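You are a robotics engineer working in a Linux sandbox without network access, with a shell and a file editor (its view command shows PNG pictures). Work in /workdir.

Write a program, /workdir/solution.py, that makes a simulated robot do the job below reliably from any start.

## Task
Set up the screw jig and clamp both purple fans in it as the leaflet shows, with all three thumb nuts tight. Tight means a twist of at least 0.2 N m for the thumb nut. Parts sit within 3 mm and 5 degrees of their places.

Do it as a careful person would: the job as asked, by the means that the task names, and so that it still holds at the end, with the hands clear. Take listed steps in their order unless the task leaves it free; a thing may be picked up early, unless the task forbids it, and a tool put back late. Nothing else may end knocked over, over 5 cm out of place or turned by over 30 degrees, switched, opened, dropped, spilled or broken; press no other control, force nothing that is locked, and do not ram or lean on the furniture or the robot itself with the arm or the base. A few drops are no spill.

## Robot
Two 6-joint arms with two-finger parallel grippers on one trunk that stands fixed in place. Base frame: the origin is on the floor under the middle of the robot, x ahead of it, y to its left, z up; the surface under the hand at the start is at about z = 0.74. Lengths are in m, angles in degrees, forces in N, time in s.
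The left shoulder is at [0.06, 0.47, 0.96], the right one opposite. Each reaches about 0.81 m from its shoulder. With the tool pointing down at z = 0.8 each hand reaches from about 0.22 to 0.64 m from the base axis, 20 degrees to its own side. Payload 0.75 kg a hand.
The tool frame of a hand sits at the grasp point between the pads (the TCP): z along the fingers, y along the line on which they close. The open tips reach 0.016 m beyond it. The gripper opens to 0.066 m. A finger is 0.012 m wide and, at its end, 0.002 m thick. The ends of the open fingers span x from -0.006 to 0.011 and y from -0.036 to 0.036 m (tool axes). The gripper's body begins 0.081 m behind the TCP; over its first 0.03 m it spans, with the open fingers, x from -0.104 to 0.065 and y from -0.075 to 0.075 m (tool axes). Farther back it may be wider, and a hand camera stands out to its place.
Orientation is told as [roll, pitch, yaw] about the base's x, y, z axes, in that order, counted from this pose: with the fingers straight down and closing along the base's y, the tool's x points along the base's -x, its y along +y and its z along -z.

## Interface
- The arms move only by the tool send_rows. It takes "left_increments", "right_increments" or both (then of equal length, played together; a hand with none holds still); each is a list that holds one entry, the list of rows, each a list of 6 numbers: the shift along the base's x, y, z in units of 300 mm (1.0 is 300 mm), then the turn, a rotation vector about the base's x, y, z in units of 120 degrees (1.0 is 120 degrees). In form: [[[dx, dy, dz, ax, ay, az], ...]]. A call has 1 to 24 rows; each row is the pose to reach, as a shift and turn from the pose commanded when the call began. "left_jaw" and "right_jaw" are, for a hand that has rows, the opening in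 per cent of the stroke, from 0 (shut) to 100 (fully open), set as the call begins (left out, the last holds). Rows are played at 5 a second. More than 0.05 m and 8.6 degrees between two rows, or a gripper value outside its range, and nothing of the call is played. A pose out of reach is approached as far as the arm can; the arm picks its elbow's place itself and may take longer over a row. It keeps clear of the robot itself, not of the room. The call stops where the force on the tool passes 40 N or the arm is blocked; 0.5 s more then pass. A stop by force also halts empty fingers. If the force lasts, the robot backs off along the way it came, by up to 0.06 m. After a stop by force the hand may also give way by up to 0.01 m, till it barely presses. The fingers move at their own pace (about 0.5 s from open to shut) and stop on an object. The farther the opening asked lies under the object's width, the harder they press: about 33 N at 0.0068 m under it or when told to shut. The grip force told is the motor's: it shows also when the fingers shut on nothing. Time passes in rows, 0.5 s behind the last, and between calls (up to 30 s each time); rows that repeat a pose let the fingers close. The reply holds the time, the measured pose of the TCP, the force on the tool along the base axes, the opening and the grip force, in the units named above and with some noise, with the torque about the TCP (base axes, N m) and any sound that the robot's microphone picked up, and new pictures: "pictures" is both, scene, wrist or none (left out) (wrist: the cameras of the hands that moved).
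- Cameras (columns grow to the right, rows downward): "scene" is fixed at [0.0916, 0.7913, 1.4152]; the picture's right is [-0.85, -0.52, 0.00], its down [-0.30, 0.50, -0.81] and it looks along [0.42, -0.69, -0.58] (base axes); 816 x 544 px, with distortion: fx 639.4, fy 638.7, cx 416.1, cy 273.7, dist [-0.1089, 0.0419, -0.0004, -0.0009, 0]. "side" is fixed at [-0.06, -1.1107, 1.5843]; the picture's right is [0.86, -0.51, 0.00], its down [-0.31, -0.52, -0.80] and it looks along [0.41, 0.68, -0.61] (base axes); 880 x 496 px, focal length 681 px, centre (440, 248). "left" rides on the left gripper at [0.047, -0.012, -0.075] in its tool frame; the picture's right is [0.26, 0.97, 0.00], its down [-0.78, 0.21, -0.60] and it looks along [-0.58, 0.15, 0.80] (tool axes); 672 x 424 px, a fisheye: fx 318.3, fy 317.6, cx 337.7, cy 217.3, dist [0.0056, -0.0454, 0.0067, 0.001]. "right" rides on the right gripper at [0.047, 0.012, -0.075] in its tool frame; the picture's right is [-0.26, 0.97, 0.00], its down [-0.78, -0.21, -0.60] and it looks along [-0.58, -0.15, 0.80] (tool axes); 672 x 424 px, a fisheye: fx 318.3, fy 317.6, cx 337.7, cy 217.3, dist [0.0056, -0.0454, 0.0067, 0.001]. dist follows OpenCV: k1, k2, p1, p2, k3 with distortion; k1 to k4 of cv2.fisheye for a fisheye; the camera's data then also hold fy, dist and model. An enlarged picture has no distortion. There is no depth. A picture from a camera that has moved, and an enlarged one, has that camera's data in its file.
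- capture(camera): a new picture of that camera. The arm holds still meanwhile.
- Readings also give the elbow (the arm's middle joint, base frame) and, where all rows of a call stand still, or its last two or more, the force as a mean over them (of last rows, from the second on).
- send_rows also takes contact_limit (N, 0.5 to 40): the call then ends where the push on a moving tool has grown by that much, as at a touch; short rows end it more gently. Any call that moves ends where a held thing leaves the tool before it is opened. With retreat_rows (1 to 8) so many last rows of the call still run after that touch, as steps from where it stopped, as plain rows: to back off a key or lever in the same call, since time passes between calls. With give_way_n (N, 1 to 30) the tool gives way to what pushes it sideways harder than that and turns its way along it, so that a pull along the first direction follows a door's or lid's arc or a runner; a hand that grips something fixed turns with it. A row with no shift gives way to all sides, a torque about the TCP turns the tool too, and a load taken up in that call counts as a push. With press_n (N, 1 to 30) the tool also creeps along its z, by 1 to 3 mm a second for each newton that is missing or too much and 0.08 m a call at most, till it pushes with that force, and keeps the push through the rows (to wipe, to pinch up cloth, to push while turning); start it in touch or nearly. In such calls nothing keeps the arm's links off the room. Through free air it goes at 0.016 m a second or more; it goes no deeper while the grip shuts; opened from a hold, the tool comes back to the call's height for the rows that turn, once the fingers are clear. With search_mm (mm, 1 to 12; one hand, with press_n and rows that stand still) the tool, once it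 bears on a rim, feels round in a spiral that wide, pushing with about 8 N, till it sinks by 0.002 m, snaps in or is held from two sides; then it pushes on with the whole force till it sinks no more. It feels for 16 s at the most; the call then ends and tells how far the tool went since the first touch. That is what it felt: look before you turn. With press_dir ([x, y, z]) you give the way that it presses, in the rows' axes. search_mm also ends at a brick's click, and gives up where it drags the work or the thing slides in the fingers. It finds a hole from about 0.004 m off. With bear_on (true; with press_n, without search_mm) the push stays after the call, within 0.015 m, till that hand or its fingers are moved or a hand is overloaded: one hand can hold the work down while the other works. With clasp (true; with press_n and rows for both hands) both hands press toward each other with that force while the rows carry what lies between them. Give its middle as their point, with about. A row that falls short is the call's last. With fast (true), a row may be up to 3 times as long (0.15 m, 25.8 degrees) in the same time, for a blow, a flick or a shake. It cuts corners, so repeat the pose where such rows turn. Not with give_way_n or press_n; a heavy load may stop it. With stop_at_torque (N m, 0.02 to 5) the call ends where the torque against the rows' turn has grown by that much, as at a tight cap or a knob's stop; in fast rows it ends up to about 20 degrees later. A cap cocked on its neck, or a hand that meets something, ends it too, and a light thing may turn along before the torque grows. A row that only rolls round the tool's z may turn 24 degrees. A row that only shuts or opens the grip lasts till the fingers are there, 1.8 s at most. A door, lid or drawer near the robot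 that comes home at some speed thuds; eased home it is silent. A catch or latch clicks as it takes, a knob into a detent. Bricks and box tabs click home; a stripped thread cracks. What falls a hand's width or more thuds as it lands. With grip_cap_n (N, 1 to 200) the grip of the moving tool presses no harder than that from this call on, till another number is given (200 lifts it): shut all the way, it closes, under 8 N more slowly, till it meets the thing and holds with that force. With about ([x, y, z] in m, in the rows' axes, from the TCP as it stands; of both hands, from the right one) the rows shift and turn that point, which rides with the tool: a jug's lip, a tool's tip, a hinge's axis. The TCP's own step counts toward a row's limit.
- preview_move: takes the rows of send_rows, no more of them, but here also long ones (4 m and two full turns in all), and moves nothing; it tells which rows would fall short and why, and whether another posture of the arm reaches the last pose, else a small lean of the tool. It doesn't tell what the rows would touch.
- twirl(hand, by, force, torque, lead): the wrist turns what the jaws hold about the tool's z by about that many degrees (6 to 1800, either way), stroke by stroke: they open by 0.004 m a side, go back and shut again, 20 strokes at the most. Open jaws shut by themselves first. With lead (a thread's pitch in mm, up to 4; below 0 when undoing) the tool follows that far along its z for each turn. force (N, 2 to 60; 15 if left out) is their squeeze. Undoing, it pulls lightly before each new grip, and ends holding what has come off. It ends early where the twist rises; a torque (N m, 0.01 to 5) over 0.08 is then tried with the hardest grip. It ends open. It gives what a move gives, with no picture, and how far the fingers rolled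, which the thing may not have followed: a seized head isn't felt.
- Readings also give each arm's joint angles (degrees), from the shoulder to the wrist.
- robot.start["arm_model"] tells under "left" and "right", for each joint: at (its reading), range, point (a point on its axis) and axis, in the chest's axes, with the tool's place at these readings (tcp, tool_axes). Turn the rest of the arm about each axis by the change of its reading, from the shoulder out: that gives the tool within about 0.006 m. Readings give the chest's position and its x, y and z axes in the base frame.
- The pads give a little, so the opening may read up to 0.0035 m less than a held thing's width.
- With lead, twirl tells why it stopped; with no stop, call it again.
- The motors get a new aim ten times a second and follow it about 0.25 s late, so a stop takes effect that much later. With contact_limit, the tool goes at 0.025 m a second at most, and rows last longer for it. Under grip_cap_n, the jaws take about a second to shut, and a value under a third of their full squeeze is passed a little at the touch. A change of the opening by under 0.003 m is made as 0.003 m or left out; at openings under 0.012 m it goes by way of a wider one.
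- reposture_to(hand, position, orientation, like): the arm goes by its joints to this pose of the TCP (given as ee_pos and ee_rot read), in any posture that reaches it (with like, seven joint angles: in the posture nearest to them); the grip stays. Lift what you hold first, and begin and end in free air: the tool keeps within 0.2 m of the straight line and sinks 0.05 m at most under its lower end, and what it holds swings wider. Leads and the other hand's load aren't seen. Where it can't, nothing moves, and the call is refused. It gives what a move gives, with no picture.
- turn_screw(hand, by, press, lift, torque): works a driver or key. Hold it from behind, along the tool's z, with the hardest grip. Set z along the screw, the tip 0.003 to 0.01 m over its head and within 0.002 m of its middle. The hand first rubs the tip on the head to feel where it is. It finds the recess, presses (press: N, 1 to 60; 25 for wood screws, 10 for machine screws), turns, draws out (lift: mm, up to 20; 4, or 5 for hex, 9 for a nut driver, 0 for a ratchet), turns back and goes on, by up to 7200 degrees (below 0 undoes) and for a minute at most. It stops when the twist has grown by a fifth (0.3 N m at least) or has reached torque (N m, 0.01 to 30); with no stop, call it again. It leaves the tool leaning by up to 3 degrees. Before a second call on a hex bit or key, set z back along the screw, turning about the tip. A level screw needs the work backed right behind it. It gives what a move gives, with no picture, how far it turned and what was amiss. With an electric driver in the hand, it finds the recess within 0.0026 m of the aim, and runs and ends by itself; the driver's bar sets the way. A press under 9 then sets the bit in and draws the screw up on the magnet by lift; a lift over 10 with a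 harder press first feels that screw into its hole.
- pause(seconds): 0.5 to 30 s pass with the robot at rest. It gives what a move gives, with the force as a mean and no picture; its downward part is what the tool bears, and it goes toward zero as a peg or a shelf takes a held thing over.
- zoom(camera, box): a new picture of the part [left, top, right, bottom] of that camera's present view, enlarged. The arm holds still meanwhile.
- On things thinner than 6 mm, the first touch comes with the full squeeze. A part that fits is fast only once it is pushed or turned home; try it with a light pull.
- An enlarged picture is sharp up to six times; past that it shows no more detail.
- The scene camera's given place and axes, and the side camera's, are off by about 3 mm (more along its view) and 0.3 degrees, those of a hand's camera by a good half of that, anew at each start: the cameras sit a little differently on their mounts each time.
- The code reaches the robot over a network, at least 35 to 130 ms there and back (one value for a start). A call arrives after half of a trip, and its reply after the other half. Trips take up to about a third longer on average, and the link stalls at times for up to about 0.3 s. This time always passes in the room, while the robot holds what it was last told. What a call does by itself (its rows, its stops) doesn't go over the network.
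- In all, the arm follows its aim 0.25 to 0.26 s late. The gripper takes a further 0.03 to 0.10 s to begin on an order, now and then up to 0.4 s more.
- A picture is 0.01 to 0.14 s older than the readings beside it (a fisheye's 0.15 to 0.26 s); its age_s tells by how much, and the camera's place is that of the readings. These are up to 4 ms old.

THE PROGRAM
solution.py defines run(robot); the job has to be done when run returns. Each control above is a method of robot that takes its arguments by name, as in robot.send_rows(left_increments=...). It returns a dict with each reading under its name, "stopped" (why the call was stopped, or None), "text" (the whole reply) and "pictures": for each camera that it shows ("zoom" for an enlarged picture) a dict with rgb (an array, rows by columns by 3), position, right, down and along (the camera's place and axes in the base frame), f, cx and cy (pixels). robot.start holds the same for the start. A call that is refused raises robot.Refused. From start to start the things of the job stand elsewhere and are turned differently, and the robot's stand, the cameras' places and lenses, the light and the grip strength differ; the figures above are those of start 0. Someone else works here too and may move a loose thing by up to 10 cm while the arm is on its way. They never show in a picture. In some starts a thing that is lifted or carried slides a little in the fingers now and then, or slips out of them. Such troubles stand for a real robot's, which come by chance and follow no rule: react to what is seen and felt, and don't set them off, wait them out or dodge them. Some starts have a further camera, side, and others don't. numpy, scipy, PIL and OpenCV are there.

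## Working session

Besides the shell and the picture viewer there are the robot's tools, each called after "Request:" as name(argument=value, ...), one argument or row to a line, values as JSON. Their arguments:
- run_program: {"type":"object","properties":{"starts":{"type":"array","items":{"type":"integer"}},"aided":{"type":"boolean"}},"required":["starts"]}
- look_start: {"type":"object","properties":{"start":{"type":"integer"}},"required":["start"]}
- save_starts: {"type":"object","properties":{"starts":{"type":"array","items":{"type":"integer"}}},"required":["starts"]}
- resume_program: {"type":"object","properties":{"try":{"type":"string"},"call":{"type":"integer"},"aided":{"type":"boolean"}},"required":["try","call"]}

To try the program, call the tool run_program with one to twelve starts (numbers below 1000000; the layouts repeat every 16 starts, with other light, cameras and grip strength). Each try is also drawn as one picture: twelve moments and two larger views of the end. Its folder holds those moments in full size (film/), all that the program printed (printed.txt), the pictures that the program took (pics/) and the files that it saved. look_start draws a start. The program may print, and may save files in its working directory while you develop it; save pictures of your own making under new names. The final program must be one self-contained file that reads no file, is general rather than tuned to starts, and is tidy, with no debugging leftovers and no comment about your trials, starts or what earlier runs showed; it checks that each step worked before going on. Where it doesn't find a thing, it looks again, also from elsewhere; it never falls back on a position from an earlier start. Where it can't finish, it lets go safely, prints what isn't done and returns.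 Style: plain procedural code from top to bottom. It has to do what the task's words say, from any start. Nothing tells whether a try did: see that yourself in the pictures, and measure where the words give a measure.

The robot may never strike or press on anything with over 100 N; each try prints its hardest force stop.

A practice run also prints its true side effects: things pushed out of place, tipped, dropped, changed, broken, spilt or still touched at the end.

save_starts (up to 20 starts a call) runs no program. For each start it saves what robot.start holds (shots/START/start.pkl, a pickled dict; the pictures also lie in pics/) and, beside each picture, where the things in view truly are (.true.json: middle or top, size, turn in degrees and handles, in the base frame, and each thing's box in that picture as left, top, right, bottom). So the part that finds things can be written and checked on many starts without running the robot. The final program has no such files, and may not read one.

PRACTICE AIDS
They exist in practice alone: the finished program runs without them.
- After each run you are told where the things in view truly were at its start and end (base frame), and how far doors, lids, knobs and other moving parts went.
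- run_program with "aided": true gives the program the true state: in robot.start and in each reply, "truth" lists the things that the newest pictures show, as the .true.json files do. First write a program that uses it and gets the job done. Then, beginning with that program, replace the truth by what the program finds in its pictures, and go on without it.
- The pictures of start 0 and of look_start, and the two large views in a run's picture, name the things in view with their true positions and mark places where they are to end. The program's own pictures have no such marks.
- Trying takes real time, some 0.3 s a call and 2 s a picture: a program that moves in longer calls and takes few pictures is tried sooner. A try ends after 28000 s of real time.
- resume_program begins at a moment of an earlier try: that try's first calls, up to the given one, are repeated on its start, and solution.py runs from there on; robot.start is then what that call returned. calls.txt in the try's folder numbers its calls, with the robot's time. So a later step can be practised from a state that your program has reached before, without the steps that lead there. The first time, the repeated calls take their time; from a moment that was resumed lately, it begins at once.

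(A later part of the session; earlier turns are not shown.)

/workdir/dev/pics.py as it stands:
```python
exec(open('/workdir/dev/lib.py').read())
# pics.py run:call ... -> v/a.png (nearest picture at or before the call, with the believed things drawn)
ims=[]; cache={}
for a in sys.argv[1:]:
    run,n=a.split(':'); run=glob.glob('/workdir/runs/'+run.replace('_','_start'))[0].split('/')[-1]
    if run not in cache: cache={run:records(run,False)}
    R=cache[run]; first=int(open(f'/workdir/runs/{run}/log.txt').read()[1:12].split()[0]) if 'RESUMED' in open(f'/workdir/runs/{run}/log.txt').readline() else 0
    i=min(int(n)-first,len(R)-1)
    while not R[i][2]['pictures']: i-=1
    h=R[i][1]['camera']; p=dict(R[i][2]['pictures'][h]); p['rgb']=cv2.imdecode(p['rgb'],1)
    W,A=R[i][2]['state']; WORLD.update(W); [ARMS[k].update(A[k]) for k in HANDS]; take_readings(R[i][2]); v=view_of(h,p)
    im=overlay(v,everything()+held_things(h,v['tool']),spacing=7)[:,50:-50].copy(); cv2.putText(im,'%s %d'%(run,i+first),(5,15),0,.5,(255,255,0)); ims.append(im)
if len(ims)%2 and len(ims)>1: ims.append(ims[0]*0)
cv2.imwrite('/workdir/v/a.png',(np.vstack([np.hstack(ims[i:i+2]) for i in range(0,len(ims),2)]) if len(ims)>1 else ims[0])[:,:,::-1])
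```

Request:
run_program(
  starts=[34,22,23,26,27,29,19,20,24,32,33,30],
  aided=true,
)

```text
start 34: the program ran to its end; ended at 1925 s after 1087 calls; force stops 0; side effects: none; picture: runs/025_start34/film.png
truly, at the start (base frame, m): jig plate middle [0.495, 0.0, 0.781], turned -90.0 degrees; locating pin middle [0.426, 0.187, 0.76], turned -79.0 degrees; guide bush middle [0.423, 0.368, 0.75], turned -95.0 degrees; locating pin middle [0.42, 0.284, 0.76], turned 100.0 degrees; guide bush middle [0.38, 0.177, 0.75], turned -64.0 degrees; locating pin middle [0.302, -0.003, 0.76], turned 152.0 degrees; guide bush middle [0.305, 0.131, 0.75], turned 146.0 degrees; locating pin middle [0.421, 0.424, 0.76], turned -152.0 degrees; guide bush middle [0.322, 0.434, 0.75], turned -92.0 degrees; handle saddle middle [0.332, -0.099, 0.749], turned -124.0 degrees; purple hand fan middle [0.559, 0.225, 0.761], turned -94.0 degrees; spacer sleeve middle [0.312, -0.25, 0.756], turned -55.0 degrees; handle saddle middle [0.505, -0.49, 0.749], turned 180.0 degrees; purple hand fan middle [0.544, 0.347, 0.761], turned -89.0 degrees; spacer sleeve middle [0.48, -0.326, 0.756], turned -156.0 degrees; tail stop middle [0.605, -0.505, 0.75], turned 78.0 degrees
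truly, at the end (base frame, m): jig plate middle [0.489, 0.003, 0.781], turned -89.0 degrees; locating pin middle [0.582, -0.02, 0.766], turned 26.0 degrees; guide bush middle [0.427, 0.053, 0.801], turned -134.0 degrees; locating pin middle [0.581, 0.03, 0.766], turned -164.0 degrees; guide bush middle [0.428, -0.05, 0.801], turned 10.0 degrees; locating pin middle [0.583, -0.094, 0.766], turned 103.0 degrees; guide bush middle [0.429, -0.071, 0.801], turned 136.0 degrees; locating pin middle [0.58, 0.104, 0.766], turned -86.0 degrees; guide bush middle [0.427, 0.074, 0.801], turned 177.0 degrees; handle saddle middle [0.427, 0.064, 0.767], turned -89.0 degrees; purple hand fan middle [0.497, -0.059, 0.779], turned -89.0 degrees; spacer sleeve middle [0.429, -0.116, 0.774], turned -41.0 degrees; handle saddle middle [0.429, -0.06, 0.767], turned -89.0 degrees; purple hand fan middle [0.495, 0.066, 0.779], turned -89.0 degrees; spacer sleeve middle [0.426, 0.12, 0.774], turned 3.0 degrees; tail stop middle [0.393, 0.001, 0.768], turned 91.0 degrees
Done: both fans are clamped in the jig and all three thumb nuts are tight.

start 22: the program ran to its end; ended at 1898 s after 1080 calls; force stops 0; side effects: none; picture: runs/025_start22/film.png
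truly, at the start (base frame, m): jig plate middle [0.545, -0.05, 0.781], turned -90.0 degrees; locating pin middle [0.395, -0.045, 0.76], turned -87.0 degrees; guide bush middle [0.35, 0.181, 0.75], turned -65.0 degrees; locating pin middle [0.358, 0.038, 0.76], turned 35.0 degrees; guide bush middle [0.484, 0.235, 0.75], turned -159.0 degrees; locating pin middle [0.365, -0.094, 0.76], turned 68.0 degrees; guide bush middle [0.394, 0.367, 0.75], turned -106.0 degrees; locating pin middle [0.471, 0.346, 0.76], turned 19.0 degrees; guide bush middle [0.359, -0.033, 0.75], turned -133.0 degrees; handle saddle middle [0.623, -0.517, 0.749], turned 43.0 degrees; purple hand fan middle [0.607, 0.178, 0.761], turned -88.0 degrees; spacer sleeve middle [0.444, -0.275, 0.756], turned 28.0 degrees; handle saddle middle [0.365, -0.163, 0.749], turned -130.0 degrees; purple hand fan middle [0.618, 0.316, 0.761], turned -84.0 degrees; spacer sleeve middle [0.625, -0.351, 0.756], turned -64.0 degrees; tail stop middle [0.526, -0.394, 0.75], turned 1.0 degrees
truly, at the end (base frame, m): jig plate middle [0.537, -0.054, 0.781], turned -91.0 degrees; locating pin middle [0.629, -0.081, 0.766], turned -13.0 degrees; guide bush middle [0.474, -0.104, 0.801], turned -17.0 degrees; locating pin middle [0.627, -0.156, 0.766], turned -12.0 degrees; guide bush middle [0.477, -0.001, 0.801], turned 101.0 degrees; locating pin middle [0.63, -0.032, 0.766], turned 145.0 degrees; guide bush middle [0.477, 0.02, 0.801], turned 149.0 degrees; locating pin middle [0.632, 0.043, 0.766], turned -124.0 degrees; guide bush middle [0.473, -0.125, 0.801], turned -155.0 degrees; handle saddle middle [0.477, 0.01, 0.767], turned 88.0 degrees; purple hand fan middle [0.544, -0.116, 0.779], turned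 -92.0 degrees; spacer sleeve middle [0.478, 0.065, 0.774], turned -28.0 degrees; handle saddle middle [0.474, -0.115, 0.767], turned -91.0 degrees; purple hand fan middle [0.546, 0.007, 0.779], turned -92.0 degrees; spacer sleeve middle [0.473, -0.171, 0.774], turned -34.0 degrees; tail stop middle [0.44, -0.052, 0.768], turned 89.0 degrees
Done: both fans are clamped in the jig and all three thumb nuts are tight.

start 23: the program ran to its end; ended at 1803 s after 999 calls; force stops 0; side effects: none; picture: runs/025_start23/film.png
truly, at the start (base frame, m): jig plate middle [0.445, 0.05, 0.781], turned -90.0 degrees; locating pin middle [0.413, 0.402, 0.76], turned 63.0 degrees; guide bush middle [0.241, 0.291, 0.75], turned 55.0 degrees; locating pin middle [0.397, 0.503, 0.76], turned -166.0 degrees; guide bush middle [0.357, 0.228, 0.75], turned -44.0 degrees; locating pin middle [0.354, 0.478, 0.76], turned -45.0 degrees; guide bush middle [0.254, 0.363, 0.75], turned 2.0 degrees; locating pin middle [0.281, 0.193, 0.76], turned -7.0 degrees; guide bush middle [0.386, 0.349, 0.75], turned 41.0 degrees; handle saddle middle [0.292, -0.334, 0.749], turned 45.0 degrees; purple hand fan middle [0.518, 0.281, 0.761], turned -92.0 degrees; spacer sleeve middle [0.493, -0.293, 0.756], turned 14.0 degrees; handle saddle middle [0.286, -0.421, 0.749], turned 27.0 degrees; purple hand fan middle [0.554, 0.42, 0.761], turned -90.0 degrees; spacer sleeve middle [0.281, -0.252, 0.756], turned -116.0 degrees; tail stop middle [0.476, -0.404, 0.75], turned -150.0 degrees
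truly, at the end (base frame, m): jig plate middle [0.441, 0.05, 0.781], turned -90.0 degrees; locating pin middle [0.534, 0.026, 0.766], turned -69.0 degrees; guide bush middle [0.38, 0.101, 0.801], turned 174.0 degrees; locating pin middle [0.534, 0.074, 0.766], turned 34.0 degrees; guide bush middle [0.38, -0.023, 0.801], turned -71.0 degrees; locating pin middle [0.533, 0.15, 0.766], turned -101.0 degrees; guide bush middle [0.38, 0.122, 0.801], turned 109.0 degrees; locating pin middle [0.534, -0.049, 0.766], turned -34.0 degrees; guide bush middle [0.38, -0.002, 0.801], turned -24.0 degrees; handle saddle middle [0.38, -0.013, 0.767], turned 90.0 degrees; purple hand fan middle [0.45, -0.012, 0.779], turned -90.0 degrees; spacer sleeve middle [0.38, 0.167, 0.774], turned -39.0 degrees; handle saddle middle [0.38, 0.111, 0.767], turned -89.0 degrees; purple hand fan middle [0.45, 0.111, 0.779], turned -89.0 degrees; spacer sleeve middle [0.38, -0.069, 0.774], turned -118.0 degrees; tail stop middle [0.345, 0.05, 0.768], turned -90.0 degrees
Done: both fans are clamped in the jig and all three thumb nuts are tight.

start 26: the program ran to its end; ended at 1890 s after 1015 calls; force stops 0; side effects: none; picture: runs/025_start26/film.png
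truly, at the start (base frame, m): jig plate middle [0.395, 0.0, 0.781], turned -90.0 degrees; locating pin middle [0.327, 0.235, 0.76], turned -138.0 degrees; guide bush middle [0.281, 0.439, 0.75], turned -45.0 degrees; locating pin middle [0.196, 0.235, 0.76], turned 51.0 degrees; guide bush middle [0.242, 0.171, 0.75], turned -139.0 degrees; locating pin middle [0.236, 0.424, 0.76], turned 8.0 degrees; guide bush middle [0.224, 0.114, 0.75], turned 106.0 degrees; locating pin middle [0.279, 0.477, 0.76], turned -147.0 degrees; guide bush middle [0.228, 0.05, 0.75], turned 174.0 degrees; handle saddle middle [0.212, -0.022, 0.749], turned 175.0 degrees; purple hand fan middle [0.448, 0.234, 0.761], turned -90.0 degrees; spacer sleeve middle [0.238, -0.075, 0.756], turned 26.0 degrees; handle saddle middle [0.318, -0.525, 0.749], turned -17.0 degrees; purple hand fan middle [0.448, 0.366, 0.761], turned -75.0 degrees; spacer sleeve middle [0.558, -0.108, 0.756], turned -147.0 degrees; tail stop middle [0.357, -0.342, 0.75], turned -21.0 degrees
truly, at the end (base frame, m): jig plate middle [0.393, -0.004, 0.781], turned -91.0 degrees; locating pin middle [0.484, -0.105, 0.766], turned 97.0 degrees; guide bush middle [0.332, 0.049, 0.801], turned -110.0 degrees; locating pin middle [0.487, 0.094, 0.766], turned -102.0 degrees; guide bush middle [0.333, 0.07, 0.801], turned 179.0 degrees; locating pin middle [0.486, 0.019, 0.766], turned 78.0 degrees; guide bush middle [0.33, -0.054, 0.801], turned -166.0 degrees; locating pin middle [0.484, -0.03, 0.766], turned 57.0 degrees; guide bush middle [0.33, -0.075, 0.801], turned 75.0 degrees; handle saddle middle [0.332, 0.059, 0.767], turned -91.0 degrees; purple hand fan middle [0.4, -0.066, 0.779], turned -91.0 degrees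; spacer sleeve middle [0.333, 0.115, 0.774], turned 85.0 degrees; handle saddle middle [0.33, -0.065, 0.767], turned 89.0 degrees; purple hand fan middle [0.403, 0.058, 0.779], turned -91.0 degrees; spacer sleeve middle [0.329, -0.12, 0.774], turned -144.0 degrees; tail stop middle [0.296, -0.002, 0.768], turned 89.0 degrees
Done: both fans are clamped in the jig and all three thumb nuts are tight.

start 27: the program ran to its end; ended at 3004 s after 1899 calls; force stops 0; side effects: none; picture: runs/025_start27/film.png
truly, at the start (base frame, m): jig plate middle [0.469, 0.069, 0.781], turned -179.0 degrees; locating pin middle [0.237, 0.212, 0.76], turned 33.0 degrees; guide bush middle [0.355, 0.273, 0.75], turned 37.0 degrees; locating pin middle [0.407, 0.257, 0.76], turned -75.0 degrees; guide bush middle [0.572, 0.248, 0.75], turned -137.0 degrees; locating pin middle [0.311, 0.282, 0.76], turned -27.0 degrees; guide bush middle [0.439, 0.227, 0.75], turned 78.0 degrees; locating pin middle [0.531, 0.225, 0.76], turned -126.0 degrees; guide bush middle [0.25, 0.405, 0.75], turned -157.0 degrees; handle saddle middle [0.267, 0.003, 0.749], turned 167.0 degrees; purple hand fan middle [0.512, 0.344, 0.761], turned -87.0 degrees; spacer sleeve middle [0.362, -0.208, 0.756], turned 49.0 degrees; handle saddle middle [0.287, -0.291, 0.749], turned 106.0 degrees; purple hand fan middle [0.475, 0.496, 0.761], turned -73.0 degrees; spacer sleeve middle [0.333, -0.364, 0.756], turned 115.0 degrees; tail stop middle [0.473, -0.262, 0.75], turned 151.0 degrees
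truly, at the end (base frame, m): jig plate middle [0.455, 0.082, 0.781], turned -176.0 degrees; locating pin middle [0.363, -0.018, 0.766], turned 132.0 degrees; guide bush middle [0.399, 0.139, 0.801], turned 19.0 degrees; locating pin middle [0.487, -0.008, 0.766], turned 173.0 degrees; guide bush middle [0.502, 0.148, 0.801], turned -160.0 degrees; locating pin middle [0.438, -0.012, 0.766], turned -119.0 degrees; guide bush middle [0.522, 0.149, 0.801], turned 19.0 degrees; locating pin middle [0.561, -0.002, 0.766], turned 129.0 degrees; guide bush middle [0.378, 0.138, 0.801], turned 80.0 degrees; handle saddle middle [0.512, 0.148, 0.767], turned 4.0 degrees; purple hand fan middle [0.516, 0.081, 0.779], turned -176.0 degrees; spacer sleeve middle [0.333, 0.135, 0.774], turned -18.0 degrees; handle saddle middle [0.388, 0.138, 0.767], turned -175.0 degrees; purple hand fan middle [0.395, 0.07, 0.779], turned -175.0 degrees; spacer sleeve middle [0.568, 0.153, 0.774], turned -166.0 degrees; tail stop middle [0.447, 0.178, 0.768], turned 5.0 degrees
Done: both fans are clamped in the jig and all three thumb nuts are tight.

start 29: the program ran to its end; ended at 2058 s after 1216 calls; force stops 0; side effects: none; picture: runs/025_start29/film.png
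truly, at the start (base frame, m): jig plate middle [0.495, 0.1, 0.781], turned -90.0 degrees; locating pin middle [0.548, 0.548, 0.76], turned 137.0 degrees; guide bush middle [0.444, 0.555, 0.75], turned -79.0 degrees; locating pin middle [0.428, 0.504, 0.76], turned -45.0 degrees; guide bush middle [0.366, 0.602, 0.75], turned -149.0 degrees; locating pin middle [0.515, 0.545, 0.76], turned 66.0 degrees; guide bush middle [0.331, 0.264, 0.75], turned -30.0 degrees; locating pin middle [0.375, 0.275, 0.76], turned -134.0 degrees; guide bush middle [0.337, 0.066, 0.75], turned -68.0 degrees; handle saddle middle [0.325, -0.002, 0.749], turned 58.0 degrees; purple hand fan middle [0.551, 0.323, 0.761], turned -96.0 degrees; spacer sleeve middle [0.403, -0.305, 0.756], turned 158.0 degrees; handle saddle middle [0.396, -0.179, 0.749], turned 51.0 degrees; purple hand fan middle [0.55, 0.46, 0.761], turned -90.0 degrees; spacer sleeve middle [0.354, -0.389, 0.756], turned 40.0 degrees; tail stop middle [0.514, -0.251, 0.75], turned -4.0 degrees
truly, at the end (base frame, m): jig plate middle [0.49, 0.104, 0.781], turned -89.0 degrees; locating pin middle [0.584, 0.006, 0.766], turned -178.0 degrees; guide bush middle [0.428, 0.175, 0.801], turned -162.0 degrees; locating pin middle [0.582, 0.13, 0.766], turned -16.0 degrees; guide bush middle [0.429, 0.051, 0.801], turned 130.0 degrees; locating pin middle [0.583, 0.081, 0.766], turned -55.0 degrees; guide bush middle [0.428, 0.154, 0.801], turned -19.0 degrees; locating pin middle [0.581, 0.205, 0.766], turned -168.0 degrees; guide bush middle [0.43, 0.031, 0.801], turned -65.0 degrees; handle saddle middle [0.428, 0.164, 0.767], turned 91.0 degrees; purple hand fan middle [0.499, 0.042, 0.779], turned -89.0 degrees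; spacer sleeve middle [0.427, 0.22, 0.774], turned -147.0 degrees; handle saddle middle [0.43, 0.041, 0.767], turned 91.0 degrees; purple hand fan middle [0.498, 0.166, 0.779], turned -89.0 degrees; spacer sleeve middle [0.43, -0.016, 0.774], turned 129.0 degrees; tail stop middle [0.394, 0.102, 0.768], turned 91.0 degrees
Done: both fans are clamped in the jig and all three thumb nuts are tight.

start 19: the program ran to its end; ended at 982 s after 541 calls; force stops 0; side effects: none; picture: runs/025_start19/film.png
truly, at the start (base frame, m): jig plate middle [0.56, -0.054, 0.781], turned -90.0 degrees; locating pin middle [0.411, 0.399, 0.76], turned 179.0 degrees; guide bush middle [0.477, 0.341, 0.75], turned -114.0 degrees; locating pin middle [0.479, 0.117, 0.76], turned -95.0 degrees; guide bush middle [0.393, 0.129, 0.75], turned 4.0 degrees; locating pin middle [0.355, 0.167, 0.76], turned 65.0 degrees; guide bush middle [0.471, 0.151, 0.75], turned 34.0 degrees; locating pin middle [0.391, 0.081, 0.76], turned -166.0 degrees; guide bush middle [0.476, 0.236, 0.75], turned -119.0 degrees; handle saddle middle [0.543, -0.3, 0.749], turned 171.0 degrees; purple hand fan middle [0.6, 0.185, 0.761], turned -90.0 degrees; spacer sleeve middle [0.392, -0.402, 0.756], turned -46.0 degrees; handle saddle middle [0.435, -0.312, 0.749], turned 24.0 degrees; purple hand fan middle [0.616, 0.353, 0.761], turned -62.0 degrees; spacer sleeve middle [0.544, -0.511, 0.756], turned -63.0 degrees; tail stop middle [0.615, -0.378, 0.75], turned -175.0 degrees
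truly, at the end (base frame, m): jig plate middle [0.56, -0.054, 0.781], turned -89.0 degrees; locating pin middle [0.651, 0.046, 0.766], turned -100.0 degrees; guide bush middle [0.497, 0.017, 0.801], turned -59.0 degrees; locating pin middle [0.652, -0.029, 0.766], turned -78.0 degrees; guide bush middle [0.498, -0.128, 0.801], turned 56.0 degrees; locating pin middle [0.652, -0.078, 0.766], turned 35.0 degrees; guide bush middle [0.497, -0.004, 0.801], turned 60.0 degrees; locating pin middle [0.653, -0.153, 0.766], turned 145.0 degrees; guide bush middle [0.498, -0.106, 0.801], turned -55.0 degrees; handle saddle middle [0.498, 0.007, 0.767], turned -89.0 degrees; purple hand fan middle [0.568, 0.007, 0.779], turned -89.0 degrees; spacer sleeve middle [0.499, -0.173, 0.774], turned 3.0 degrees; handle saddle middle [0.499, -0.117, 0.767], turned 90.0 degrees; purple hand fan middle [0.566, -0.117, 0.779], turned -90.0 degrees; spacer sleeve middle [0.497, 0.063, 0.774], turned -97.0 degrees; tail stop middle [0.463, -0.056, 0.768], turned -89.0 degrees
Not done: not all in place: clamp bar, nut; no nut is tight

start 20: the program ran to its end; ended at 2050 s after 1165 calls; force stops 0; side effects: none; picture: runs/025_start20/film.png
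truly, at the start (base frame, m): jig plate middle [0.528, 0.007, 0.781], turned -5.0 degrees; locating pin middle [0.311, 0.442, 0.76], turned -170.0 degrees; guide bush middle [0.511, 0.44, 0.75], turned -151.0 degrees; locating pin middle [0.452, 0.34, 0.76], turned -75.0 degrees; guide bush middle [0.438, 0.434, 0.75], turned -167.0 degrees; locating pin middle [0.402, 0.173, 0.76], turned 78.0 degrees; guide bush middle [0.551, 0.464, 0.75], turned 43.0 degrees; locating pin middle [0.331, 0.073, 0.76], turned 49.0 degrees; guide bush middle [0.306, 0.287, 0.75], turned 27.0 degrees; handle saddle middle [0.313, -0.092, 0.749], turned -129.0 degrees; purple hand fan middle [0.546, 0.212, 0.761], turned -90.0 degrees; spacer sleeve middle [0.297, -0.192, 0.756], turned 19.0 degrees; handle saddle middle [0.585, -0.453, 0.749], turned 116.0 degrees; purple hand fan middle [0.619, 0.348, 0.761], turned -88.0 degrees; spacer sleeve middle [0.631, -0.16, 0.756], turned -147.0 degrees; tail stop middle [0.392, -0.318, 0.75], turned -1.0 degrees
truly, at the end (base frame, m): jig plate middle [0.525, 0.007, 0.781], turned -4.0 degrees; locating pin middle [0.432, 0.106, 0.766], turned 144.0 degrees; guide bush middle [0.592, -0.059, 0.801], turned -156.0 degrees; locating pin middle [0.507, 0.101, 0.766], turned -93.0 degrees; guide bush middle [0.448, -0.049, 0.801], turned 70.0 degrees; locating pin middle [0.556, 0.098, 0.766], turned -37.0 degrees; guide bush middle [0.469, -0.05, 0.801], turned -87.0 degrees; locating pin middle [0.631, 0.093, 0.766], turned -38.0 degrees; guide bush middle [0.571, -0.057, 0.801], turned -28.0 degrees; handle saddle middle [0.458, -0.049, 0.767], turned 176.0 degrees; purple hand fan middle [0.587, 0.01, 0.779], turned -4.0 degrees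; spacer sleeve middle [0.403, -0.046, 0.774], turned 7.0 degrees; handle saddle middle [0.582, -0.058, 0.767], turned 176.0 degrees; purple hand fan middle [0.463, 0.018, 0.779], turned -4.0 degrees; spacer sleeve middle [0.638, -0.062, 0.774], turned 179.0 degrees; tail stop middle [0.518, -0.089, 0.768], turned 176.0 degrees
Done: both fans are clamped in the jig and all three thumb nuts are tight.

start 24: the program ran to its end; ended at 1975 s after 1057 calls; force stops 0; side effects: none; picture: runs/025_start24/film.png
truly, at the start (base frame, m): jig plate middle [0.482, -0.092, 0.781], turned 14.0 degrees; locating pin middle [0.446, 0.298, 0.76], turned 86.0 degrees; guide bush middle [0.426, 0.126, 0.75], turned 73.0 degrees; locating pin middle [0.3, 0.122, 0.76], turned 176.0 degrees; guide bush middle [0.328, 0.334, 0.75], turned 139.0 degrees; locating pin middle [0.718, 0.14, 0.76], turned 148.0 degrees; guide bush middle [0.456, 0.266, 0.75], turned -177.0 degrees; locating pin middle [0.432, 0.089, 0.76], turned 155.0 degrees; guide bush middle [0.529, 0.391, 0.75], turned -78.0 degrees; handle saddle middle [0.373, -0.346, 0.749], turned 90.0 degrees; purple hand fan middle [0.55, 0.135, 0.761], turned -90.0 degrees; spacer sleeve middle [0.641, -0.389, 0.756], turned -109.0 degrees; handle saddle middle [0.44, -0.477, 0.749], turned -19.0 degrees; purple hand fan middle [0.635, 0.283, 0.761], turned -105.0 degrees; spacer sleeve middle [0.384, -0.525, 0.756], turned 44.0 degrees; tail stop middle [0.724, -0.563, 0.75], turned 93.0 degrees
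truly, at the end (base frame, m): jig plate middle [0.476, -0.102, 0.781], turned 10.0 degrees; locating pin middle [0.436, -0.015, 0.766], turned 66.0 degrees; guide bush middle [0.558, -0.151, 0.801], turned 55.0 degrees; locating pin middle [0.484, -0.007, 0.766], turned 160.0 degrees; guide bush middle [0.537, -0.154, 0.801], turned 85.0 degrees; locating pin middle [0.362, -0.028, 0.766], turned 44.0 degrees; guide bush middle [0.435, -0.171, 0.801], turned 85.0 degrees; locating pin middle [0.558, 0.006, 0.766], turned 178.0 degrees; guide bush middle [0.415, -0.175, 0.801], turned -156.0 degrees; handle saddle middle [0.425, -0.173, 0.767], turned 10.0 degrees; purple hand fan middle [0.535, -0.083, 0.779], turned 10.0 degrees; spacer sleeve middle [0.603, -0.143, 0.774], turned -85.0 degrees; handle saddle middle [0.547, -0.152, 0.767], turned 10.0 degrees; purple hand fan middle [0.414, -0.104, 0.779], turned 10.0 degrees; spacer sleeve middle [0.37, -0.183, 0.774], turned 98.0 degrees; tail stop middle [0.493, -0.197, 0.768], turned -170.0 degrees
Done: both fans are clamped in the jig and all three thumb nuts are tight.

start 32: the program ran to its end; ended at 1828 s after 1093 calls; force stops 0; side effects: none; picture: runs/025_start32/film.png
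truly, at the start (base frame, m): jig plate middle [0.495, 0.0, 0.781], turned -90.0 degrees; locating pin middle [0.548, 0.468, 0.76], turned 149.0 degrees; guide bush middle [0.34, 0.17, 0.75], turned 151.0 degrees; locating pin middle [0.314, 0.029, 0.76], turned -155.0 degrees; guide bush middle [0.425, 0.279, 0.75], turned 39.0 degrees; locating pin middle [0.593, 0.438, 0.76], turned 56.0 degrees; guide bush middle [0.302, 0.292, 0.75], turned 91.0 degrees; locating pin middle [0.342, 0.08, 0.76], turned -16.0 degrees; guide bush middle [0.422, 0.181, 0.75], turned -6.0 degrees; handle saddle middle [0.311, -0.113, 0.749], turned 21.0 degrees; purple hand fan middle [0.56, 0.241, 0.761], turned -91.0 degrees; spacer sleeve middle [0.39, -0.437, 0.756], turned -13.0 degrees; handle saddle middle [0.347, -0.495, 0.749], turned 120.0 degrees; purple hand fan middle [0.55, 0.36, 0.761], turned -90.0 degrees; spacer sleeve middle [0.546, -0.443, 0.756], turned 153.0 degrees; tail stop middle [0.449, -0.306, 0.75], turned -5.0 degrees
truly, at the end (base frame, m): jig plate middle [0.489, 0.006, 0.781], turned -88.0 degrees; locating pin middle [0.579, 0.108, 0.766], turned 86.0 degrees; guide bush middle [0.426, 0.056, 0.801], turned 150.0 degrees; locating pin middle [0.583, -0.016, 0.766], turned 123.0 degrees; guide bush middle [0.429, -0.047, 0.801], turned -73.0 degrees; locating pin middle [0.581, 0.033, 0.766], turned -55.0 degrees; guide bush middle [0.426, 0.077, 0.801], turned 39.0 degrees; locating pin middle [0.585, -0.091, 0.766], turned -32.0 degrees; guide bush middle [0.43, -0.068, 0.801], turned -65.0 degrees; handle saddle middle [0.43, -0.058, 0.767], turned 92.0 degrees; purple hand fan middle [0.499, -0.056, 0.779], turned -88.0 degrees; spacer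 sleeve middle [0.431, -0.114, 0.774], turned 31.0 degrees; handle saddle middle [0.426, 0.066, 0.767], turned 92.0 degrees; purple hand fan middle [0.496, 0.068, 0.779], turned -88.0 degrees; spacer sleeve middle [0.425, 0.122, 0.774], turned -40.0 degrees; tail stop middle [0.393, 0.003, 0.768], turned 92.0 degrees
Done: both fans are clamped in the jig and all three thumb nuts are tight.

start 33: the program ran to its end; ended at 1505 s after 775 calls; force stops 0; side effects: none; picture: runs/025_start33/film.png
truly, at the start (base frame, m): jig plate middle [0.495, 0.05, 0.781], turned -90.0 degrees; locating pin middle [0.357, 0.523, 0.76], turned 93.0 degrees; guide bush middle [0.548, 0.538, 0.75], turned -21.0 degrees; locating pin middle [0.418, 0.233, 0.76], turned 105.0 degrees; guide bush middle [0.455, 0.41, 0.75], turned -1.0 degrees; locating pin middle [0.305, 0.133, 0.76], turned 155.0 degrees; guide bush middle [0.334, 0.013, 0.75], turned 167.0 degrees; locating pin middle [0.671, 0.177, 0.76], turned 72.0 degrees; guide bush middle [0.326, 0.061, 0.75], turned 8.0 degrees; handle saddle middle [0.425, -0.432, 0.749], turned -53.0 degrees; purple hand fan middle [0.565, 0.289, 0.761], turned -86.0 degrees; spacer sleeve middle [0.548, -0.37, 0.756], turned -168.0 degrees; handle saddle middle [0.331, -0.219, 0.749], turned -106.0 degrees; purple hand fan middle [0.585, 0.428, 0.761], turned -90.0 degrees; spacer sleeve middle [0.638, -0.388, 0.756], turned -147.0 degrees; tail stop middle [0.688, -0.353, 0.75], turned -83.0 degrees
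truly, at the end (base frame, m): jig plate middle [0.495, 0.05, 0.781], turned -90.0 degrees; locating pin middle [0.587, 0.149, 0.766], turned 115.0 degrees; guide bush middle [0.434, -0.002, 0.801], turned -116.0 degrees; locating pin middle [0.588, 0.074, 0.766], turned 166.0 degrees; guide bush middle [0.35, 0.0, 0.747], turned -105.0 degrees; locating pin middle [0.588, -0.05, 0.766], turned 123.0 degrees; guide bush middle [0.433, -0.023, 0.801], turned 152.0 degrees; locating pin middle [0.588, 0.025, 0.766], turned 59.0 degrees; guide bush middle [0.433, 0.101, 0.801], turned 23.0 degrees; handle saddle middle [0.434, 0.112, 0.767], turned -90.0 degrees; purple hand fan middle [0.504, -0.012, 0.779], turned -90.0 degrees; spacer sleeve middle [0.433, 0.168, 0.774], turned -88.0 degrees; handle saddle middle [0.434, -0.012, 0.767], turned -90.0 degrees; purple hand fan middle [0.503, 0.111, 0.779], turned -90.0 degrees; spacer sleeve middle [0.433, -0.068, 0.774], turned -85.0 degrees; tail stop middle [0.399, 0.05, 0.768], turned -90.0 degrees
Not done: not all in place: bush, clamp bar, nut; no nut is tight

start 30: the program ran to its end; ended at 1351 s after 780 calls; force stops 0; side effects: none; picture: runs/025_start30/film.png
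truly, at the start (base frame, m): jig plate middle [0.545, 0.05, 0.781], turned -90.0 degrees; locating pin middle [0.746, 0.358, 0.76], turned 93.0 degrees; guide bush middle [0.415, 0.465, 0.75], turned 130.0 degrees; locating pin middle [0.382, 0.215, 0.76], turned 173.0 degrees; guide bush middle [0.382, 0.541, 0.75], turned 153.0 degrees; locating pin middle [0.472, 0.263, 0.76], turned -77.0 degrees; guide bush middle [0.727, 0.205, 0.75], turned 124.0 degrees; locating pin middle [0.37, 0.493, 0.76], turned 144.0 degrees; guide bush middle [0.618, 0.531, 0.75], turned -28.0 degrees; handle saddle middle [0.378, -0.135, 0.749], turned -176.0 degrees; purple hand fan middle [0.602, 0.299, 0.761], turned -90.0 degrees; spacer sleeve middle [0.409, -0.311, 0.756], turned 166.0 degrees; handle saddle middle [0.616, -0.462, 0.749], turned -67.0 degrees; purple hand fan middle [0.6, 0.41, 0.761], turned -90.0 degrees; spacer sleeve middle [0.38, -0.268, 0.756], turned 143.0 degrees; tail stop middle [0.486, -0.435, 0.75], turned 165.0 degrees
truly, at the end (base frame, m): jig plate middle [0.544, 0.049, 0.781], turned -90.0 degrees; locating pin middle [0.637, 0.149, 0.766], turned 75.0 degrees; guide bush middle [0.483, -0.003, 0.801], turned 173.0 degrees; locating pin middle [0.637, -0.05, 0.766], turned 57.0 degrees; guide bush middle [0.483, 0.1, 0.801], turned 104.0 degrees; locating pin middle [0.637, 0.025, 0.766], turned 34.0 degrees; guide bush middle [0.483, 0.121, 0.801], turned 30.0 degrees; locating pin middle [0.637, 0.074, 0.766], turned -147.0 degrees; guide bush middle [0.483, -0.024, 0.801], turned -59.0 degrees; handle saddle middle [0.483, 0.111, 0.767], turned -90.0 degrees; purple hand fan middle [0.553, -0.013, 0.779], turned -90.0 degrees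; spacer sleeve middle [0.482, 0.167, 0.774], turned -159.0 degrees; handle saddle middle [0.483, -0.013, 0.767], turned 90.0 degrees; purple hand fan middle [0.552, 0.112, 0.779], turned -90.0 degrees; spacer sleeve middle [0.483, -0.069, 0.774], turned 154.0 degrees; tail stop middle [0.448, 0.049, 0.768], turned 90.0 degrees
Not done: not all in place: nut; no nut is tight
```

```bash
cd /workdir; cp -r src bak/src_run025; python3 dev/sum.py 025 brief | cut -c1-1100
```

```text
025_start19 [541 982] real 1724.77 cpu 162.6 MB 218 | 202:tailR10w3[check0.96/2.2] 249:fanR45w6[check0.78/2.2] 282:fanL40w3[held0.69/2mm/0d] 369:bridR20[STOP(the held thing left the tool), FAILED while holding 0.0, seek] 469:bushL30w3[held0.99/1mm/6d] 497:clamR55[way-12, held0.64/0mm/0d, FAILED while holding 41.3, way-20, held0.65/3mm/4d, held0.69/3mm/4d, nothome, loc0.27] 530:clam[NOTE no plan] 534:clam[NOTE no plan] 537:clam[NOTE no plan]
025_start20 [1165 2050] real 4094.45 cpu 193.7 MB 209 | 206:fanL0>[held0.63/1mm/1d, held0.60/1mm/0d, held0.60/0mm/1d, loc0.62] 227:fanR19w4[held0.69/1mm/1d, check0.77/3.1] 262:fanL0w1[loc0.60, held0.59/2mm/1d, held0.66/1mm/1d, held0.63/0mm/0d, check0.67/2.8] 291:sleeR40w7 326:sleeR10w6 363:bridR30w4 541:clamL30w4
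025_start22 [1080 1898] real 4027.67 cpu 166.42 MB 205 | 211:fanL40>[STOP(the held thing left the tool), FAILED while holding 0.0, seek] 248:fanR40w4 301:sleeR40[loc0.18] 334:sleeR0[seek] 366:bridR20w4[nothome] 487:clamR50w8[way-18, nothome, check0.96/2.2] 732:tigh[NOTE nut again]
025_start23 [999 1803] real 3674.88 cpu 156.91 MB 211 | 78:pinL30w4[held0.62/2mm/2d] 164:saddR20w5[nothome] 264:fanL0w5 324:sleeR0w7 359:bridR20w4 387:bushL10w4[nothome] 554:nutR0w1[held0.68/1mm/1d, held0.69/0mm/1d]
025_start24 [1057 1975] real 3969.9 cpu 201.59 MB 206 | 206:fanL10>[held0.68/1mm/0d] 229:fanR40w4[nothome] 312:sleeR30w6 525:bushR10[loc0.07] 550:clamR20w4 597:nutR20[held0.68/0mm/0d, held0.69/0mm/0d] 616:nutR0[held0.69/0mm/1d]
025_start26 [1015 1890] real 3767.59 cpu 170.32 MB 210 | 76:pinL30w2[held0.00/0mm/0d] 123:pinL20w15[held0.86/4mm/5d, nothome, held0.78/3mm/4d, nothome, nothome] 301:sleeL10w6 369:bridR10w7[seek] 487:clamR20w4
025_start27 [1899 3004] real 6250.72 cpu 264.29 MB 210 | 103:pinL30w3[held0.95/2mm/4d] 196:saddL0w2[held0.89/2mm/4d, nothome] 252:tailL0w6 283:fanL20w1[check0.75/2.5] 385:sleeR40w8 472:bushL10w1[held1.00/5mm/15d, nothome, FAILED while holding 13.6] 503:bushL10w2[held0.92/8mm/31d, nothome, FAILED while holding 13.6, seek, seek] 605:bushL0w3[held0.84/6mm/5d, nothome, FAILED while holding 13.6] 752:tigh[NOTE nut again] 1052:tigh[NOTE nut again, NOTE nut again, NOTE nut again]
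025_start29 [1216 2058] real 4171.0 cpu 192.65 MB 206 | 118:pinL20w4[held0.53/2mm/2d, nothome, held0.56/6mm/6d, held0.48/0mm/0d] 242:fanL0[loc0.69] 379:bushL10w6[nothome, held0.84/4mm/6d] 526:nutR10>[held0.64/0mm/0d] 549:nutL0w1[held0.69/2mm/1d, held0.63/0mm/0d, held0.67/0mm/1d] 595:nutR20w1[held0.78/2mm/14d] 944:tigh[NOTE nut again]
025_start30 [780 1351] real 2330.62 cpu 187.73 MB 206 | 335:sleeL10w5 399:bridR40w4[seek] 523:clamR0>[nothome] 546:clamL45w17[nothome, nothome, nothome] 637:nutL10[held0.68/0mm/1d] 689:nut[seek, seek, seek, seek, seek, seek, seek, seek, seek, seek, seek, seek, seek, seek, seek, seek, seek, seek, seek, seek, seek, seek, seek, seek, seek, seek]
025_start32 [1093 1828] real 3800.23 cpu 152.9 MB 209 | 340:bushL30w4[held0.97/2mm/6d, nothome] 435:clamR30w4 679:tigh[NOTE nut again]
025_start33 [775 1505] real 2266.68 cpu 301.05 MB 211 | 57:pinR40w4[held0.95/4mm/1d, held0.65/3mm/2d, nothome] 94:pinL40[check0.60/1.1] 141:pinL20w1[check0.35/1.2] 215:tailR30w4 345:sleeR10w5 583:bushL125>[loc0.69] 623:bushL125>[loc0.63] 643:bushL125>[loc0.69] 683:bushL125>[loc0.67] 703:bushL125>[loc0.59]
025_start34 [1087 1925] real 3858.07 cpu 163.3 MB 211 | 130:pinL30w2[held1.00/1mm/4d] 156:saddR20w10[nothome, held0.99/2mm/5d, nothome] 329:sleeR0w5 472:clamR45w8[nothome] 558:nutR0[held0.67/1mm/1d] 719:tigh[NOTE nut again]
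```

```bash
cd /workdir && cat > dev/lg.sh <<'E'
#!/bin/bash
# lg.sh 025_19 from to [exclude-regex]
awk -F'[][ ]' -v a=$2 -v b=$3 '$2>=a && $2<=b' /workdir/runs/${1/_/_start}/log.txt | grep -v "${4:-XXXX}" | sed 's/  */ /g' | cut -c1-170
E
chmod +x dev/lg.sh; dev/lg.sh 025_19 497 541 "settle\|near"; python3 dev/pics.py 025_19:501 025_19:510 025_19:516 025_19:530
```

```text
[497 873] lock left 0.86 275 0.78 0.63 [ 0.4 0.2 0.5 -0.1 -0. 0. ]
[497 873] check bush 0.98 97 0.43 0.78
[497 873] MARK clamp bar
[497 873] plan right 21.18 True [-60.6 0. 16.7 0. -55. 0. ] [ 724.5 -313.2 740. ] [619.4 -59.5 800.2] False
[497 873] way left [0.0]
[498 878] way right [0.0]
[502 888] locate 0.75 170 1.48 1.0 [ 1.3 -0.3 0.6 -0. -0.3 -0.2]
[506 894] gripped 41.3 [-0.4 0.2 0.4 0.4 0.2 0.2]
[508 896] held 0.71 164 [-0.7 -0.6 2.3 0.5 0.1 0. ] 0.7
[508 896] way right [-101.1, -91.2, -55.6, -75.3, -44.2, -40.8, -12.1]
[513 916] lock right 0.69 129 2.65 0.19 [-1.6 -0.6 -2.7 -0.1 0.2 0. ]
[513 916] held 0.64 145 [ 0.4 -0.2 -0.2 0. 0. 0.3] 0.62
[514 918] FAILED while holding 41.3
[515 918] held 0.73 161 [ 0.3 0. -0.1 -0. 0. 0.1] 0.72
[515 918] way right [-99.3, -79.1, -51.4, -57.0, -39.9, -39.1, -19.8]
[520 937] lock right 0.77 105 1.32 1.06 [-1.7 0.2 0.5 0.3 0.1 -0. ]
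[520 937] held 0.65 151 [-2.8 0.5 -1.7 -0.2 -3.7 -0.8] 0.59
[524 943] slide 0 [ 0.8 -1.2 3.9 -0.1 -0. -0.2] [-2.2 -2.7 0.8]
[526 944] held 0.69 159 [-2.7 0.6 -1.8 -0.1 -3.6 -0.8] 0.6
[526 944] home False [-0.3 -2. 0.6 0.3 3.6 -0.9] 5.65
[530 949] locate 0.27 74 0.81 1.0 [-4. 1.8 0.1 0.1 -0.1 1.6]
[530 949] identify clamp bar 1.64 [ 515.8 -237. 744. ] [0. 0. 1.] None
[530 949] noticed clamp bar [ 515.8 -237. 744. ] [0. 0. 1.] []
[530 949] MARK clamp bar
[530 949] NOTE no plan
[530 949] way right [0.0]
[534 958] lock right 0.73 276 1.89 0.32 [ 1.4 1.7 -0. 0.2 -0.1 -0. ]
[534 958] identify clamp bar 1.39 [ 516.3 -238. 744. ] [0. 0. 1.] None
[534 958] noticed clamp bar [ 516.3 -238. 744. ] [0. 0. 1.] []
[534 958] identify nut 1.01 [ 328.6 -138.7 748. ] [0. 0. 1.] None
[534 958] MARK clamp bar
[534 958] NOTE no plan
[534 958] way right [0.0]
[537 967] lock right 0.86 414 1.44 0.1 [ 0.7 -0.8 0.1 -0.1 -0.1 0.1]
[537 967] identify clamp bar 1.17 [ 516. -236.2 744. ] [0. 0. 1.] None
[537 967] noticed clamp bar [ 516. -236.2 744. ] [0. 0. 1.] []
[537 967] MARK clamp bar
[537 967] NOTE no plan
[537 967] way right [0.0]
[540 978] identify clamp bar 1.5 [ 516.8 -236.7 744. ] [0. 0. 1.] None
[540 978] noticed clamp bar [ 516.8 -236.7 744. ] [0. 0. 1.] []
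[540 978] MARK clamp bar
[540 978] way right [0.0]
[541 982] real 1724.77 cpu 162.6 MB 218
```

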